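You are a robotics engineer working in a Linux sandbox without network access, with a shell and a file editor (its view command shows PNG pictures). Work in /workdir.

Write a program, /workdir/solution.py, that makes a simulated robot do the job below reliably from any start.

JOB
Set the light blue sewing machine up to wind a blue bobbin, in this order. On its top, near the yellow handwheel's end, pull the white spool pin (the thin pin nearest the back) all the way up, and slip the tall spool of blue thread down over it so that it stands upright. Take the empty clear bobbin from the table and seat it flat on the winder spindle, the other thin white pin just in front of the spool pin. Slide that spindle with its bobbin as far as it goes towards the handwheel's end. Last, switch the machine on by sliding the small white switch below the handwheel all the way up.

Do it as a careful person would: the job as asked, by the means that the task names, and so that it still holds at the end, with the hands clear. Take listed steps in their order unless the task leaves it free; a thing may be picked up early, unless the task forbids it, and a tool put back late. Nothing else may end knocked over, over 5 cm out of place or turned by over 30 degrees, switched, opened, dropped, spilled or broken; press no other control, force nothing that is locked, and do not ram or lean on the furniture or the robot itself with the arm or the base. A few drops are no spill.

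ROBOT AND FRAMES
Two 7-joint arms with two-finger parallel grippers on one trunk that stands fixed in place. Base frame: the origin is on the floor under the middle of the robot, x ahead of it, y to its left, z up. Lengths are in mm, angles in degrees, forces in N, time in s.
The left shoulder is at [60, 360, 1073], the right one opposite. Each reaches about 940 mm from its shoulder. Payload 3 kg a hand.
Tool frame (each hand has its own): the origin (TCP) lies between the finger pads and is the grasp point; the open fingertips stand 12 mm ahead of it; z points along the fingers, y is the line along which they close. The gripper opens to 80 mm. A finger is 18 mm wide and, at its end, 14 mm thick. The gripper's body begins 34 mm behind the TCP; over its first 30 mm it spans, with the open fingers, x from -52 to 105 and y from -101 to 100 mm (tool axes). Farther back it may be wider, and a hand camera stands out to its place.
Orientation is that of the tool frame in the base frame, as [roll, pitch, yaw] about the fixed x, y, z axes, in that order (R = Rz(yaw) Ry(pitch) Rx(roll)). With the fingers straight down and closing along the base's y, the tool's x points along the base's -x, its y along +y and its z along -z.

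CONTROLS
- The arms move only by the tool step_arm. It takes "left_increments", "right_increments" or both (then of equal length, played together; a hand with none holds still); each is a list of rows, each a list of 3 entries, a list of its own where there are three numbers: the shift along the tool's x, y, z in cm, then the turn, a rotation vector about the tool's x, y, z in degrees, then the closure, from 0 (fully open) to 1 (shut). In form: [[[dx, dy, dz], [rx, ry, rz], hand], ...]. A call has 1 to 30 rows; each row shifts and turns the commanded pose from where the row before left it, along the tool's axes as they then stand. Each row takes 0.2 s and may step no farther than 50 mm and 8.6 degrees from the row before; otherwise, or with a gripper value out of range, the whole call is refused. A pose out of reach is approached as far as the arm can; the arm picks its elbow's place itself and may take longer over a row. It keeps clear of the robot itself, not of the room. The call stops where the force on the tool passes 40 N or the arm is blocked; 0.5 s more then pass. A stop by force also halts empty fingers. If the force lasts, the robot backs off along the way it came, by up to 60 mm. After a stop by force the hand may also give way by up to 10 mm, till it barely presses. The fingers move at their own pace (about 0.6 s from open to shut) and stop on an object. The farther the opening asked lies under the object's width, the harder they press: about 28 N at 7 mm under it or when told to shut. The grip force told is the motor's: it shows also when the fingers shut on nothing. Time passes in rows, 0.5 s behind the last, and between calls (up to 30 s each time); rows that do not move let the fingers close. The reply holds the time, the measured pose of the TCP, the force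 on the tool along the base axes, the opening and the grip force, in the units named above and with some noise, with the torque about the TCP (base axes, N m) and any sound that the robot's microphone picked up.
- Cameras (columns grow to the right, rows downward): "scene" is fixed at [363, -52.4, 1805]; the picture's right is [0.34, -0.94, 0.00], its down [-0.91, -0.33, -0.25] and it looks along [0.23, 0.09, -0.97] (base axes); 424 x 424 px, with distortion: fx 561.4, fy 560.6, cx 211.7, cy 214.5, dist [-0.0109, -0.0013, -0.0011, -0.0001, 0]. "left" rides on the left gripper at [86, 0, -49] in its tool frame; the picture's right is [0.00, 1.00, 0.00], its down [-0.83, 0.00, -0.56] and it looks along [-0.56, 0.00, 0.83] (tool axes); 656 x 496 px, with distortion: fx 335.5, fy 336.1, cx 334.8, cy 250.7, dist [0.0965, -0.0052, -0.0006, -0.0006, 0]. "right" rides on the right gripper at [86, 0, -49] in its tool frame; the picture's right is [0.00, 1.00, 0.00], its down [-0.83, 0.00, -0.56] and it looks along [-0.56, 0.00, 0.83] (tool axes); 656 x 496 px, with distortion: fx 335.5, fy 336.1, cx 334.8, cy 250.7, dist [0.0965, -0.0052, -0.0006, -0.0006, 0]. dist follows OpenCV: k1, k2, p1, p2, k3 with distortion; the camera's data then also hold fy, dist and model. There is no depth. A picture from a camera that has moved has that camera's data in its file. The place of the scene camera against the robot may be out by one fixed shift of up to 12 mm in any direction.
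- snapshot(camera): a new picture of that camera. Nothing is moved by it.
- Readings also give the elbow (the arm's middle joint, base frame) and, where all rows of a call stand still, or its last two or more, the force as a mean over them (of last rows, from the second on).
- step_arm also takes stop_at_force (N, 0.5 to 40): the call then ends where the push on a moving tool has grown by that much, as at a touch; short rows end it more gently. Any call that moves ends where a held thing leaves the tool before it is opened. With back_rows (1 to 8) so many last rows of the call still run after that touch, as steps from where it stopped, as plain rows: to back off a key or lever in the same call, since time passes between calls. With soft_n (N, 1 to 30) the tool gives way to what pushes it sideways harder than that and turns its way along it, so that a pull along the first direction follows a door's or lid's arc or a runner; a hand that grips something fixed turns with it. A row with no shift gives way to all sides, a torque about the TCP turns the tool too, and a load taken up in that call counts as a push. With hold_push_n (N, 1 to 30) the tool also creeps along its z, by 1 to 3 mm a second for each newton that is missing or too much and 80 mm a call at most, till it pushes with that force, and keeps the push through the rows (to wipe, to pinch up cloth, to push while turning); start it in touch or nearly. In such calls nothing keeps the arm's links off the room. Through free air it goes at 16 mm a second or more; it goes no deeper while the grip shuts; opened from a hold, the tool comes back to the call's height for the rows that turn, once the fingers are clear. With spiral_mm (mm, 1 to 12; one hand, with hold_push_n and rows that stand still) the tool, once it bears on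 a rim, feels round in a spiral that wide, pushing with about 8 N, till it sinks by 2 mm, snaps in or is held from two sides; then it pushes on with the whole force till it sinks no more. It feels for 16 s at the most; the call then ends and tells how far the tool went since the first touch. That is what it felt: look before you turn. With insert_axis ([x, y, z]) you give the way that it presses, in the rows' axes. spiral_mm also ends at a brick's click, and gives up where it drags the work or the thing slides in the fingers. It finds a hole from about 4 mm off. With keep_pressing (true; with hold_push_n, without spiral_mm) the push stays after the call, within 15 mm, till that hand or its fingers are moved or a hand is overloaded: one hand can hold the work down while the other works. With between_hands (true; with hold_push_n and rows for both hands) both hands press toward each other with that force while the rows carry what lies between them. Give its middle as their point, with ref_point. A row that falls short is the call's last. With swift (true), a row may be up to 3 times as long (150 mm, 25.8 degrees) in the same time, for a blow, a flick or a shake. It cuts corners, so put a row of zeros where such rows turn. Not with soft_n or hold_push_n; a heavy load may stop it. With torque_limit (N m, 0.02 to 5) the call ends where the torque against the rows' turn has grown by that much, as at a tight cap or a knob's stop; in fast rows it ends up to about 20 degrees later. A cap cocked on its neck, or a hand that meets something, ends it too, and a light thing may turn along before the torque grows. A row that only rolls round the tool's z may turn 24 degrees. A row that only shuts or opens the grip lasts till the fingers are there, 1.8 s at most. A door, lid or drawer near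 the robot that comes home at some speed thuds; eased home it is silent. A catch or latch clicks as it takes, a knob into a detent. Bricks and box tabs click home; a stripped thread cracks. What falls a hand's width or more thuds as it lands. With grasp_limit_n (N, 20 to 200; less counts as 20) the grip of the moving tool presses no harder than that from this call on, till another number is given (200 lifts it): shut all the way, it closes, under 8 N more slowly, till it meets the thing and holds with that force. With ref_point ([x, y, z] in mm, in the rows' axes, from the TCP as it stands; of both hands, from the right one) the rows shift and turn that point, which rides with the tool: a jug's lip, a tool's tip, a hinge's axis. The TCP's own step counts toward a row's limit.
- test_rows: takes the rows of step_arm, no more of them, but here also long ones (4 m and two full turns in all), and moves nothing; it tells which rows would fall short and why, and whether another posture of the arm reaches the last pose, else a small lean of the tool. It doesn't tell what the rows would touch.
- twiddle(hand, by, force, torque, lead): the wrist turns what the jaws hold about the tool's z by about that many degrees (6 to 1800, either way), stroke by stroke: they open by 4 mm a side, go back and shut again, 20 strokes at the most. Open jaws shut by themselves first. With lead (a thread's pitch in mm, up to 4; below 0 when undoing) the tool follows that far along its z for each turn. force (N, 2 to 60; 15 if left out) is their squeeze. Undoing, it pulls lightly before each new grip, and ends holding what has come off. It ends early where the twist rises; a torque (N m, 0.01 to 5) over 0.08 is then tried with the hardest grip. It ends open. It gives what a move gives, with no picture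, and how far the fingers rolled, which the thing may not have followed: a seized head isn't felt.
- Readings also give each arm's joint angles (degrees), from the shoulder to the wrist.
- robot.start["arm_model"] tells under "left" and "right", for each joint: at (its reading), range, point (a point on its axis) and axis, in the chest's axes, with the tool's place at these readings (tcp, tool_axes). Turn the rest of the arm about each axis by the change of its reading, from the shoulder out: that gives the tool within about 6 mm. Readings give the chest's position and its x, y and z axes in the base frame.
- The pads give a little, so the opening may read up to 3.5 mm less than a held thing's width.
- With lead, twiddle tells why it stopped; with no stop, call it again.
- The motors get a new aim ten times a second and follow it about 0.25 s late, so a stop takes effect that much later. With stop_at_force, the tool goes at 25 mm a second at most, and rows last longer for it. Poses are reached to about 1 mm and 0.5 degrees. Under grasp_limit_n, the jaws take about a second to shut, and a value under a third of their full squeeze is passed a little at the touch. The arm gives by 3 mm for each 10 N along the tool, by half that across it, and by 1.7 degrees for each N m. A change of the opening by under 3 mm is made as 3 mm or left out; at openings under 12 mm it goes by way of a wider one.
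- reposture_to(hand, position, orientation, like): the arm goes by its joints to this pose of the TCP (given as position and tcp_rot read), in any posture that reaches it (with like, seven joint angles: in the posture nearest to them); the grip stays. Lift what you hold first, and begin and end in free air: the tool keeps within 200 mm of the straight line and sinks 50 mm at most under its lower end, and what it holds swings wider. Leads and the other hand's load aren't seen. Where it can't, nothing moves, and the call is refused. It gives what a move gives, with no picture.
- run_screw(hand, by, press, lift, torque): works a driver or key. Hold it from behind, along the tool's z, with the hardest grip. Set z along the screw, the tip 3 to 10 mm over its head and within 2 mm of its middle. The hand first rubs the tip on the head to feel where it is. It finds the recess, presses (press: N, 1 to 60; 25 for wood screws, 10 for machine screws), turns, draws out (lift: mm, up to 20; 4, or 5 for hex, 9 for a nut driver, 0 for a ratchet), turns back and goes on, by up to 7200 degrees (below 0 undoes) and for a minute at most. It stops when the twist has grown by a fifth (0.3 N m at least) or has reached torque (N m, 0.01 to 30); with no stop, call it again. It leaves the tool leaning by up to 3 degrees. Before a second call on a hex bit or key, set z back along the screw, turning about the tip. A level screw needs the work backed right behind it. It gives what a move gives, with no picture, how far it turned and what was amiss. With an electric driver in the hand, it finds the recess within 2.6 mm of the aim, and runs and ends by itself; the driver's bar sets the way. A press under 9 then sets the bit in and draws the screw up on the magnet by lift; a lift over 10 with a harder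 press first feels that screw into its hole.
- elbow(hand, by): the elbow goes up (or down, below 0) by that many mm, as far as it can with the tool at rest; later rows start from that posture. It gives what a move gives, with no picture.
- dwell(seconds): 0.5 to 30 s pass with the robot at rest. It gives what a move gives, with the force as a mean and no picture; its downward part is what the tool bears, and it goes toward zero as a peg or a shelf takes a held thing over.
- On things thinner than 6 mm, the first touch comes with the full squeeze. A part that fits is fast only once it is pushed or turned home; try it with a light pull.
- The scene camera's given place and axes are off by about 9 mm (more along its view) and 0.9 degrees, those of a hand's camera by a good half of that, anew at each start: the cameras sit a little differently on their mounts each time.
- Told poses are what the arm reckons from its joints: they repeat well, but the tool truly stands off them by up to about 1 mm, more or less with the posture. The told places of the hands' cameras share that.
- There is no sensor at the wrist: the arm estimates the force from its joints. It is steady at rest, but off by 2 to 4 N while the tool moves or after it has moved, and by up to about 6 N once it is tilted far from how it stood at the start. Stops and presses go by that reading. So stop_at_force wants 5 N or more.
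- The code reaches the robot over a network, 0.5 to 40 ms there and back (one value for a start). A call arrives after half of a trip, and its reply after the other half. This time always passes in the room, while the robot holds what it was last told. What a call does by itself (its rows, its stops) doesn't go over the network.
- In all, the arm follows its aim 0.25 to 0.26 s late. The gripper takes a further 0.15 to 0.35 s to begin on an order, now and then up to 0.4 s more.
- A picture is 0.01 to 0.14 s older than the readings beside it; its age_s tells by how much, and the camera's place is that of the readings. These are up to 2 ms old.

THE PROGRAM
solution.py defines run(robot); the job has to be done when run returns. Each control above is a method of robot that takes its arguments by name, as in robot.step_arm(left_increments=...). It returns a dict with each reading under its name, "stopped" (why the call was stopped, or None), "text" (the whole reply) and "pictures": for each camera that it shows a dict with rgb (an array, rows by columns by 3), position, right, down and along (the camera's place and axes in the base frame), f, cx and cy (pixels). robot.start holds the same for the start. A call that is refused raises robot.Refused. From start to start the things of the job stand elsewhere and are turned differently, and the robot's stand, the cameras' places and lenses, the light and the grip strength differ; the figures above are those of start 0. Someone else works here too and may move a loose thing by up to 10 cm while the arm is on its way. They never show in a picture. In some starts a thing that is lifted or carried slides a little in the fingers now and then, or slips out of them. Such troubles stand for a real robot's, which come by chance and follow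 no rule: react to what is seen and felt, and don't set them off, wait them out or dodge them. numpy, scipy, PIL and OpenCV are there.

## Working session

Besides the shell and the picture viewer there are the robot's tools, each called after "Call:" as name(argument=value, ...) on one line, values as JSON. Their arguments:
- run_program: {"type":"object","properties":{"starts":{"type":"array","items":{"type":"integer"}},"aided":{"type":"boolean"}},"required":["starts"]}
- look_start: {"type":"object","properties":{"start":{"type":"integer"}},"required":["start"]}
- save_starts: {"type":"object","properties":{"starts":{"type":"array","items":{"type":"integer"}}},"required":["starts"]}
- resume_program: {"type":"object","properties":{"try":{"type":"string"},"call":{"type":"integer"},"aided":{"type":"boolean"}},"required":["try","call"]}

Start 0 reads:
clock: 0.0
left_position: [580.4, 254.1, 1196.7]
left_tcp_rot: [-179.9, 0.0, -180.0]
left_contact_force: [0.0, 0.0, 0.0]
left_wrist_torque: [0.0, 0.0, 0.0]
left_finger_gap: 79.9
left_grasp_force: 0.0
left_joint angles: [5.7, -5.8, 5.4, 106.8, 0.6, 79.0, 11.0]
left_elbow: [108.9, 347.1, 1395.9]
right_position: [499.5, -288.4, 1164.5]
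right_tcp_rot: [-180.0, 0.0, -180.0]
right_contact_force: [0.0, 0.0, 0.0]
right_wrist_torque: [0.0, 0.0, 0.0]
right_finger_gap: 79.9
right_grasp_force: 0.0
right_joint angles: [4.4, -20.8, 4.2, 126.7, 1.6, 74.0, 7.9]
right_elbow: [23.9, -356.9, 1398.0]
chest position: [0.1, 0.1, 1073.0]
chest axes: [[1.0, 0.0, 0.0], [0.0, 1.0, 0.0], [0.0, 0.0, 1.0]]
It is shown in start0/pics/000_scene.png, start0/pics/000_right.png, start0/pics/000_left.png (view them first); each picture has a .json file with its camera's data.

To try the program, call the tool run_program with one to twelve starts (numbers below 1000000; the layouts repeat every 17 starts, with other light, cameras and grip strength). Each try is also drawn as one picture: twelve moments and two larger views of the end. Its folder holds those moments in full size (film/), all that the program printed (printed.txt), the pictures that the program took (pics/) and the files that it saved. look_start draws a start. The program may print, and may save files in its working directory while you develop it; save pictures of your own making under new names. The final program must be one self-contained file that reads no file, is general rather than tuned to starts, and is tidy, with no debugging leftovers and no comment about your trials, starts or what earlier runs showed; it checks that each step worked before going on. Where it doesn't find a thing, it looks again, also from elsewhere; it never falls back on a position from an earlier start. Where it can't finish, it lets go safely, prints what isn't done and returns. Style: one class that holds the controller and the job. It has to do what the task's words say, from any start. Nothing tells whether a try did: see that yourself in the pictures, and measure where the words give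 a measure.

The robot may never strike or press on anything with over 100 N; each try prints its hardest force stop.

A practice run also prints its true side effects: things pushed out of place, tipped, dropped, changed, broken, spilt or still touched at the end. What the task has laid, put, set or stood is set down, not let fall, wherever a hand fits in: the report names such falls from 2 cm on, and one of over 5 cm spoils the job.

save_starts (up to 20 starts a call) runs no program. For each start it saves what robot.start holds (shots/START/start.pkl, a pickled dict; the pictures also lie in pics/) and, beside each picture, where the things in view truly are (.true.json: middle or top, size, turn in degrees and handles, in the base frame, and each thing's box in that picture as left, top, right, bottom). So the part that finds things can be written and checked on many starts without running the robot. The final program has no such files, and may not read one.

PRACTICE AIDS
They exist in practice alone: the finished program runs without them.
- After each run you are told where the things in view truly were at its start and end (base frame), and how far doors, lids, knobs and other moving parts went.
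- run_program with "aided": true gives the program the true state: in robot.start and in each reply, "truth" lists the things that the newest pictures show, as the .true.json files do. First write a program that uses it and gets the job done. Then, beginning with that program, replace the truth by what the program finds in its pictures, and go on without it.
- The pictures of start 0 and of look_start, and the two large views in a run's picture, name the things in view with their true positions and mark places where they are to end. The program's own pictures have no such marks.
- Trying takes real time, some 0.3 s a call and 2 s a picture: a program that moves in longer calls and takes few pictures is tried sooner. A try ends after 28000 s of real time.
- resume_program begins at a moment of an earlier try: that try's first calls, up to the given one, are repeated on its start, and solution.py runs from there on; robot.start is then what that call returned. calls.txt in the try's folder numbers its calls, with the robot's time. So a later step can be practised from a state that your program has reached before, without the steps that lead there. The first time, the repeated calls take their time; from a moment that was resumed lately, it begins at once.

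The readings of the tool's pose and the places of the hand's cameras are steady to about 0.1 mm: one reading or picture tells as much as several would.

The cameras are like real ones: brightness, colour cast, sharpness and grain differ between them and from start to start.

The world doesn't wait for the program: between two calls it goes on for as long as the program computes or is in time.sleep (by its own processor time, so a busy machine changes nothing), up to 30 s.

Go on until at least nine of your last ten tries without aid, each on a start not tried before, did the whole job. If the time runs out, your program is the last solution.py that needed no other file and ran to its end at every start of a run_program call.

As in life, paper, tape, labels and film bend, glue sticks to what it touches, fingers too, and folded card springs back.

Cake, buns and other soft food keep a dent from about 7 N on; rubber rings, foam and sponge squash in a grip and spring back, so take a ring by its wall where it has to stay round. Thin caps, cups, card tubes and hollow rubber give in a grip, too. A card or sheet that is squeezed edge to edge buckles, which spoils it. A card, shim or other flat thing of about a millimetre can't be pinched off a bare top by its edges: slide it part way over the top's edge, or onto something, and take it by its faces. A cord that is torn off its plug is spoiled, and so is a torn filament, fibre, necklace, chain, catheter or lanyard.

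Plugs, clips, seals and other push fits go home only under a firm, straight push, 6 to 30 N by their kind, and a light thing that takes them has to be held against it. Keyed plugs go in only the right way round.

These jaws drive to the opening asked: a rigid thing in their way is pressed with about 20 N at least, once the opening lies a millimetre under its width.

```bash
cd /workdir; ls -laR . | head -50; cat start0/pics/*.json; nproc; free -g; python3 -c "import cv2, numpy, scipy; print(cv2.__version__, numpy.__version__, scipy.__version__)"
```

```text
.:
total 16
drwxr-xr-x  4 agent agent 4096 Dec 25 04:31 .
drwxr-xr-x 22 root  root  4096 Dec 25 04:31 ..
drwxr-xr-x  2 agent agent 4096 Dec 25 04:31 pics
drwxr-xr-x  3 agent agent 4096 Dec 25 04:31 start0

./pics:
total 8
drwxr-xr-x 2 agent agent 4096 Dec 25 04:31 .
drwxr-xr-x 4 agent agent 4096 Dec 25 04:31 ..

./start0:
total 12
drwxr-xr-x 3 agent agent 4096 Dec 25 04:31 .
drwxr-xr-x 4 agent agent 4096 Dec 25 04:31 ..
drwxr-xr-x 2 agent agent 4096 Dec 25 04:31 pics

./start0/pics:
total 1164
drwxr-xr-x 2 agent agent   4096 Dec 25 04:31 .
drwxr-xr-x 3 agent agent   4096 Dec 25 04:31 ..
-rw-r--r-- 1 agent agent    273 Jan  1  1970 000_left.json
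-rw-r--r-- 1 agent agent 405000 Jan  1  1970 000_left.png
-rw-r--r-- 1 agent agent    274 Jan  1  1970 000_right.json
-rw-r--r-- 1 agent agent 467210 Jan  1  1970 000_right.png
-rw-r--r-- 1 agent agent    277 Jan  1  1970 000_scene.json
-rw-r--r-- 1 agent agent 290865 Jan  1  1970 000_scene.png
{"position": [494.1, 254.7, 1245.8], "right": [0.0003, 1.0, -0.0004], "down": [0.8272, -0.0001, 0.562], "along": [0.562, -0.0006, -0.8272], "f": 335.5, "cx": 334.8, "cy": 250.7, "fy": 336.1, "dist": [0.0965, -0.0052, -0.0006, -0.0006, 0], "model": "radial", "age_s": 0.031}{"position": [414.3, -288.7, 1212.4], "right": [-0.0014, 1.0, 0.0013], "down": [0.8271, 0.0004, 0.5622], "along": [0.5622, 0.0018, -0.8271], "f": 335.5, "cx": 334.8, "cy": 250.7, "fy": 336.1, "dist": [0.0965, -0.0052, -0.0006, -0.0006, 0], "model": "radial", "age_s": 0.013}{"position": [363.0, -52.4, 1805.0], "right": [0.3414, -0.9399, 0.0], "down": [-0.9103, -0.3306, -0.2492], "along": [0.2342, 0.0851, -0.9684], "f": 561.4, "cx": 211.7, "cy": 214.5, "fy": 560.6, "dist": [-0.0109, -0.0013, -0.0011, -0.0001, 0], "model": "radial", "age_s": 0.038}2
               total        used        free      shared  buff/cache   available
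Mem:               3           0           3           0           0           3
Swap:              0           0           0
4.12.0 2.3.5 1.16.1
```

View /workdir/start0/pics/000_scene.png

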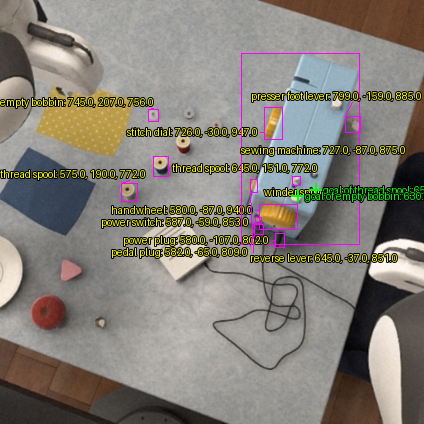

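View /workdir/start0/pics/000_right.png

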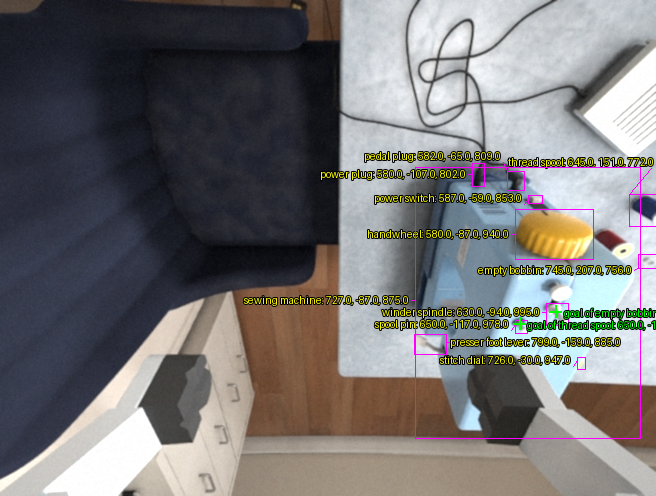

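View /workdir/start0/pics/000_left.png

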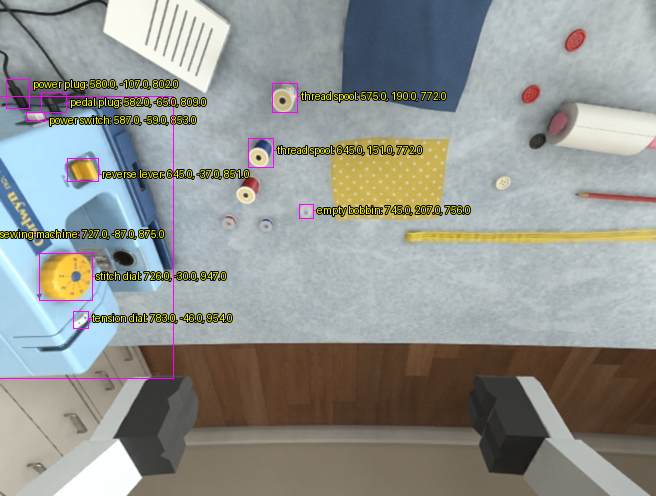

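Call:
save_starts(starts=[0,1,2,3,4,5,6,7,8,9,10,11,12,13,14,15,16])

```text
shots/0: start.pkl, pics/000_scene.true.json, pics/000_right.true.json, pics/000_left.true.json
shots/1: start.pkl, pics/000_scene.true.json, pics/000_right.true.json, pics/000_left.true.json
shots/2: start.pkl, pics/000_scene.true.json, pics/000_right.true.json, pics/000_left.true.json
shots/3: start.pkl, pics/000_scene.true.json, pics/000_right.true.json, pics/000_left.true.json
shots/4: start.pkl, pics/000_scene.true.json, pics/000_right.true.json, pics/000_left.true.json
shots/5: start.pkl, pics/000_scene.true.json, pics/000_right.true.json, pics/000_left.true.json
shots/6: start.pkl, pics/000_scene.true.json, pics/000_right.true.json, pics/000_left.true.json
shots/7: start.pkl, pics/000_scene.true.json, pics/000_right.true.json, pics/000_left.true.json
shots/8: start.pkl, pics/000_scene.true.json, pics/000_right.true.json, pics/000_left.true.json
shots/9: start.pkl, pics/000_scene.true.json, pics/000_right.true.json, pics/000_left.true.json
shots/10: start.pkl, pics/000_scene.true.json, pics/000_right.true.json, pics/000_left.true.json
shots/11: start.pkl, pics/000_scene.true.json, pics/000_right.true.json, pics/000_left.true.json
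shots/12: start.pkl, pics/000_scene.true.json, pics/000_right.true.json, pics/000_left.true.json
shots/13: start.pkl, pics/000_scene.true.json, pics/000_right.true.json, pics/000_left.true.json
shots/14: start.pkl, pics/000_scene.true.json, pics/000_right.true.json, pics/000_left.true.json
shots/15: start.pkl, pics/000_scene.true.json, pics/000_right.true.json, pics/000_left.true.json
shots/16: start.pkl, pics/000_scene.true.json, pics/000_right.true.json, pics/000_left.true.json
```

```bash
cd /workdir; ls shots/0 shots/0/pics; cat shots/0/pics/000_scene.true.json; echo; python3 -c "
import pickle
d=pickle.load(open('shots/0/start.pkl','rb'))
for k,v in d.items():
    if k=='pictures':
        for c,p in v.items(): print(c,{a:(b.shape if a=='rgb' else b) for a,b in p.items()})
    else: print(k,v)
"
```

```text
shots/0:
pics
start.pkl

shots/0/pics:
000_left.json
000_left.png
000_left.true.json
000_right.json
000_right.png
000_right.true.json
000_scene.json
000_scene.png
000_scene.true.json
{"time_s": 0.0, "things": [{"name": "spool pin", "centre": [650.0, -117.0, 978.0], "handles": [[650.0, -117.0, 994.0]], "moves": "slides", "axis": [0.0, 0.0, 1.0], "now": -0.0, "shut_open": [0.0, 32.0]}, {"name": "thread spool", "centre": [645.0, 151.0, 772.0], "size": [26.0, 26.0, 44.0], "yaw": 108.0, "tilt": 0, "foot_top_z": [750.0, 794.0], "box": [153, 156, 168, 176]}, {"name": "spool pin seat", "top": [650.0, -117.0, 986.0], "size": [30.0, 30.0], "yaw": -180.0}, {"name": "empty bobbin", "centre": [745.0, 207.0, 756.0], "size": [20.0, 20.0, 12.0], "yaw": 53.0, "tilt": 0, "foot_top_z": [750.0, 762.0], "box": [148, 109, 158, 121]}, {"name": "winder spindle seat", "top": [630.0, -94.0, 990.0], "size": [24.0, 24.0], "yaw": -180.0}, {"name": "power switch", "centre": [587.0, -59.0, 853.0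], "handles": [[585.0, -59.0, 853.0]], "moves": "slides", "axis": [0.0, 0.0, 1.0], "now": -0.0, "shut_open": [0.0, 10.0], "box": [255, 217, 261, 223]}, {"name": "winder spindle", "centre": [630.0, -94.0, 995.0], "moves": "turns", "axis": [0.0, 0.0, 1.0], "pivot": [630.0, -94.0, 986.0], "now": -0.0, "shut_open": [0.0, 360.0], "box": [292, 176, 300, 185]}, {"name": "handwheel", "centre": [580.0, -87.0, 940.0], "handles": [[578.0, -87.0, 940.0]], "moves": "turns", "axis": [-1.0, 0.0, 0.0], "pivot": [583.0, -87.0, 940.0], "now": -0.0, "shut_open": [0.0, 360.0], "box": [259, 204, 297, 229]}, {"name": "stitch dial", "centre": [726.0, -30.0, 947.0], "handles": [[726.0, -29.0, 947.0]], "moves": "turns", "axis": [0.0, -1.0, 0.0], "pivot": [726.0, -35.0, 947.0], "now": 40.0, "shut_open": [0.0, 280.0], "box": [264, 107, 282, 139]}, {"name": "sewing machine", "centre": [727.0, -87.0, 875.0], "size": [272.0, 109.0, 251.0], "yaw": -180.0, "tilt": 0, "foot_top_z": [750.0, 1001.0], "box": [241, 53, 359, 244]}, {"name": "power plug", "centre": [580.0, -107.0, 802.0], "size": [10.0, 10.0, 20.0], "yaw": -90.0, "tilt": 90, "foot_top_z": [797.0, 807.0], "box": [275, 233, 284, 247]}, {"name": "pedal plug", "centre": [582.0, -65.0, 809.0], "size": [10.0, 25.0, 16.0], "yaw": -90.0, "tilt": 90, "foot_top_z": [797.0, 822.0], "box": [254, 224, 263, 234]}, {"name": "reverse lever", "centre": [645.0, -37.0, 851.0], "handles": [[645.0, -33.0, 855.0]], "moves": "slides", "axis": [0.0, 0.0, -1.0], "now": -0.0, "shut_open": [0.0, 12.0], "box": [250, 179, 257, 192]}, {"name": "tension dial", "centre": [783.0, -46.0, 954.0], "handles": [[783.0, -34.0, 954.0]], "moves": "turns", "axis": [-1.0, 0.0, 0.0], "pivot": [783.0, -46.0, 954.0], "now": 80.0, "shut_open": [0.0, 160.0]}, {"name": "presser foot lever",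 "centre": [799.0, -159.0, 885.0], "handles": [[799.0, -165.0, 880.0]], "moves": "turns", "axis": [-1.0, 0.0, 0.0], "pivot": [799.0, -133.0, 900.0], "now": -0.0, "shut_open": [0.0, 55.0], "box": [345, 116, 360, 132]}, {"name": "thread spool", "centre": [575.0, 190.0, 772.0], "size": [26.0, 26.0, 44.0], "yaw": 180.0, "tilt": 0, "foot_top_z": [750.0, 794.0], "box": [121, 183, 137, 201]}]}
stopped None
text clock: 0.0
left_position: [580.4, 254.1, 1196.7]
left_tcp_rot: [-179.9, 0.0, -180.0]
left_contact_force: [0.0, 0.0, 0.0]
left_wrist_torque: [0.0, 0.0, 0.0]
left_finger_gap: 79.9
left_grasp_force: 0.0
left_joint angles: [5.7, -5.8, 5.4, 106.8, 0.6, 79.0, 11.0]
left_elbow: [108.9, 347.1, 1395.9]
right_position: [499.5, -288.4, 1164.5]
right_tcp_rot: [-180.0, 0.0, -180.0]
right_contact_force: [0.0, 0.0, 0.0]
right_wrist_torque: [0.0, 0.0, 0.0]
right_finger_gap: 79.9
right_grasp_force: 0.0
right_joint angles: [4.4, -20.8, 4.2, 126.7, 1.6, 74.0, 7.9]
right_elbow: [23.9, -356.9, 1398.0]
chest position: [0.1, 0.1, 1073.0]
chest axes: [[1.0, 0.0, 0.0], [0.0, 1.0, 0.0], [0.0, 0.0, 1.0]]
clock 0.0
left_position [580.4, 254.1, 1196.7]
left_tcp_rot [-179.9, 0.0, -180.0]
left_contact_force [0.0, 0.0, 0.0]
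left_wrist_torque [0.0, 0.0, 0.0]
left_finger_gap 79.9
left_grasp_force 0.0
left_joint angles [5.7, -5.8, 5.4, 106.8, 0.6, 79.0, 11.0]
left_elbow [108.9, 347.1, 1395.9]
right_position [499.5, -288.4, 1164.5]
right_tcp_rot [-180.0, 0.0, -180.0]
right_contact_force [0.0, 0.0, 0.0]
right_wrist_torque [0.0, 0.0, 0.0]
right_finger_gap 79.9
right_grasp_force 0.0
right_joint angles [4.4, -20.8, 4.2, 126.7, 1.6, 74.0, 7.9]
right_elbow [23.9, -356.9, 1398.0]
chest position [0.1, 0.1, 1073.0]
chest axes [[1.0, 0.0, 0.0], [0.0, 1.0, 0.0], [0.0, 0.0, 1.0]]
scene {'position': array([ 363. ,  -52.4, 1805. ]), 'right': array([ 0.3414, -0.9399,  0.    ]), 'down': array([-0.9103, -0.3306, -0.2492]), 'along': array([ 0.2342,  0.0851, -0.9684]), 'f': 561.4, 'cx': 211.7, 'cy': 214.5, 'fy': 560.6, 'dist': array([-0.0109, -0.0013, -0.0011, -0.0001,  0.    ]), 'model': 'radial', 'age_s': 0.038, 'rgb': (424, 424, 3)}
right {'position': array([ 414.3, -288.7, 1212.4]), 'right': array([-0.0014,  1.    ,  0.0013]), 'down': array([8.271e-01, 4.000e-04, 5.622e-01]), 'along': array([ 0.5622,  0.0018, -0.8271]), 'f': 335.5, 'cx': 334.8, 'cy': 250.7, 'fy': 336.1, 'dist': array([ 0.0965, -0.0052, -0.0006, -0.0006,  0.    ]), 'model': 'radial', 'age_s': 0.013, 'rgb': (496, 656, 3)}
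left {'position': array([ 494.1,  254.7, 1245.8]), 'right': array([ 3.e-04,  1.e+00, -4.e-04]), 'down': array([ 8.272e-01, -1.000e-04,  5.620e-01]), 'along': array([ 5.620e-01, -6.000e-04, -8.272e-01]), 'f': 335.5, 'cx': 334.8, 'cy': 250.7, 'fy': 336.1, 'dist': array([ 0.0965, -0.0052, -0.0006, -0.0006,  0.    ]), 'model': 'radial', 'age_s': 0.031, 'rgb': (496, 656, 3)}
arm_model {'left': {'at': [5.74, -5.83, 5.44, 106.77, 0.63, 78.99, 10.99], 'range': [[-164.0, 164.0], [-99.0, 99.0], [-164.0, 164.0], [6.0, 174.0], [-164.0, 164.0], [-33.0, 179.0], [-209.0, 119.0]], 'point': [[60.0, 360.0, 0.0], [60.0, 360.0, 0.0], [28.1, 363.2, 314.4], [108.6, 347.3, 322.7], [493.8, 271.2, 330.7], [493.8, 271.2, 330.7], [580.2, 254.2, 223.7]], 'axis': [[0.0, 0.0, -1.0], [0.1001, 0.995, 0.0], [0.1011, -0.0102, -0.9948], [0.1934, 0.9811, 0.0096], [-0.9635, 0.1881, 0.1902], [0.1914, 0.9815, -0.0012], [-0.0004, 0.0013, 1.0]], 'slides': [False, False, False, False, False, False, False], 'tcp': [580.3, 254.1, 123.7], 'tool_axes': [[-1.0, 0.0007, -0.0004], [0.0007, 1.0, -0.0013], [0.0004, -0.0013, -1.0]]}, 'right': {'at': [4.39, -20.82, 4.23, 126.74, 1.56, 74.0, 7.87], 'range': [[-164.0, 164.0], [-99.0, 99.0], [-164.0, 164.0], [6.0, 174.0], [-164.0, 164.0], [-33.0, 179.0], [-209.0, 119.0]], 'point': [[60.0, -360.0, 0.0], [60.0, -360.0, 0.0], [-52.0, -368.6, 295.4], [24.2, -356.6, 324.6], [412.1, -300.5, 298.2], [412.1, -300.5, 298.2], [499.3, -288.4, 191.3]], 'axis': [[0.0, 0.0, 1.0], [-0.0765, 0.9971, 0.0], [-0.3543, -0.0272, 0.9347], [-0.145, 0.9891, -0.0262], [0.9522, 0.1323, -0.2752], [-0.1376, 0.9905, -0.0001], [0.0004, 0.0, -1.0]], 'slides': [False, False, False, False, False, False, False], 'tcp': [499.3, -288.4, 91.3], 'tool_axes': [[-1.0, -0.0008, -0.0004], [-0.0008, 1.0, 0.0], [0.0004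, 0.0, -1.0]]}}
```

```bash
cd /workdir; mkdir -p dev; python3 -c "
import pickle, numpy as np, cv2
ims=[]
for s in range(17):
    d=pickle.load(open(f'shots/{s}/start.pkl','rb'))
    im=d['pictures']['scene']['rgb'][:,:,::-1].copy()
    cv2.putText(im,str(s),(5,25),0,0.9,(0,0,255),2)
    ims.append(im)
ims.append(np.zeros_like(ims[0]))
cv2.imwrite('dev/m0.png',np.vstack([np.hstack(ims[i*3:i*3+3]) for i in range(3)]))
cv2.imwrite('dev/m1.png',np.vstack([np.hstack(ims[i*3:i*3+3]) for i in range(3,6)]))
"
```

```text
(no output)
```

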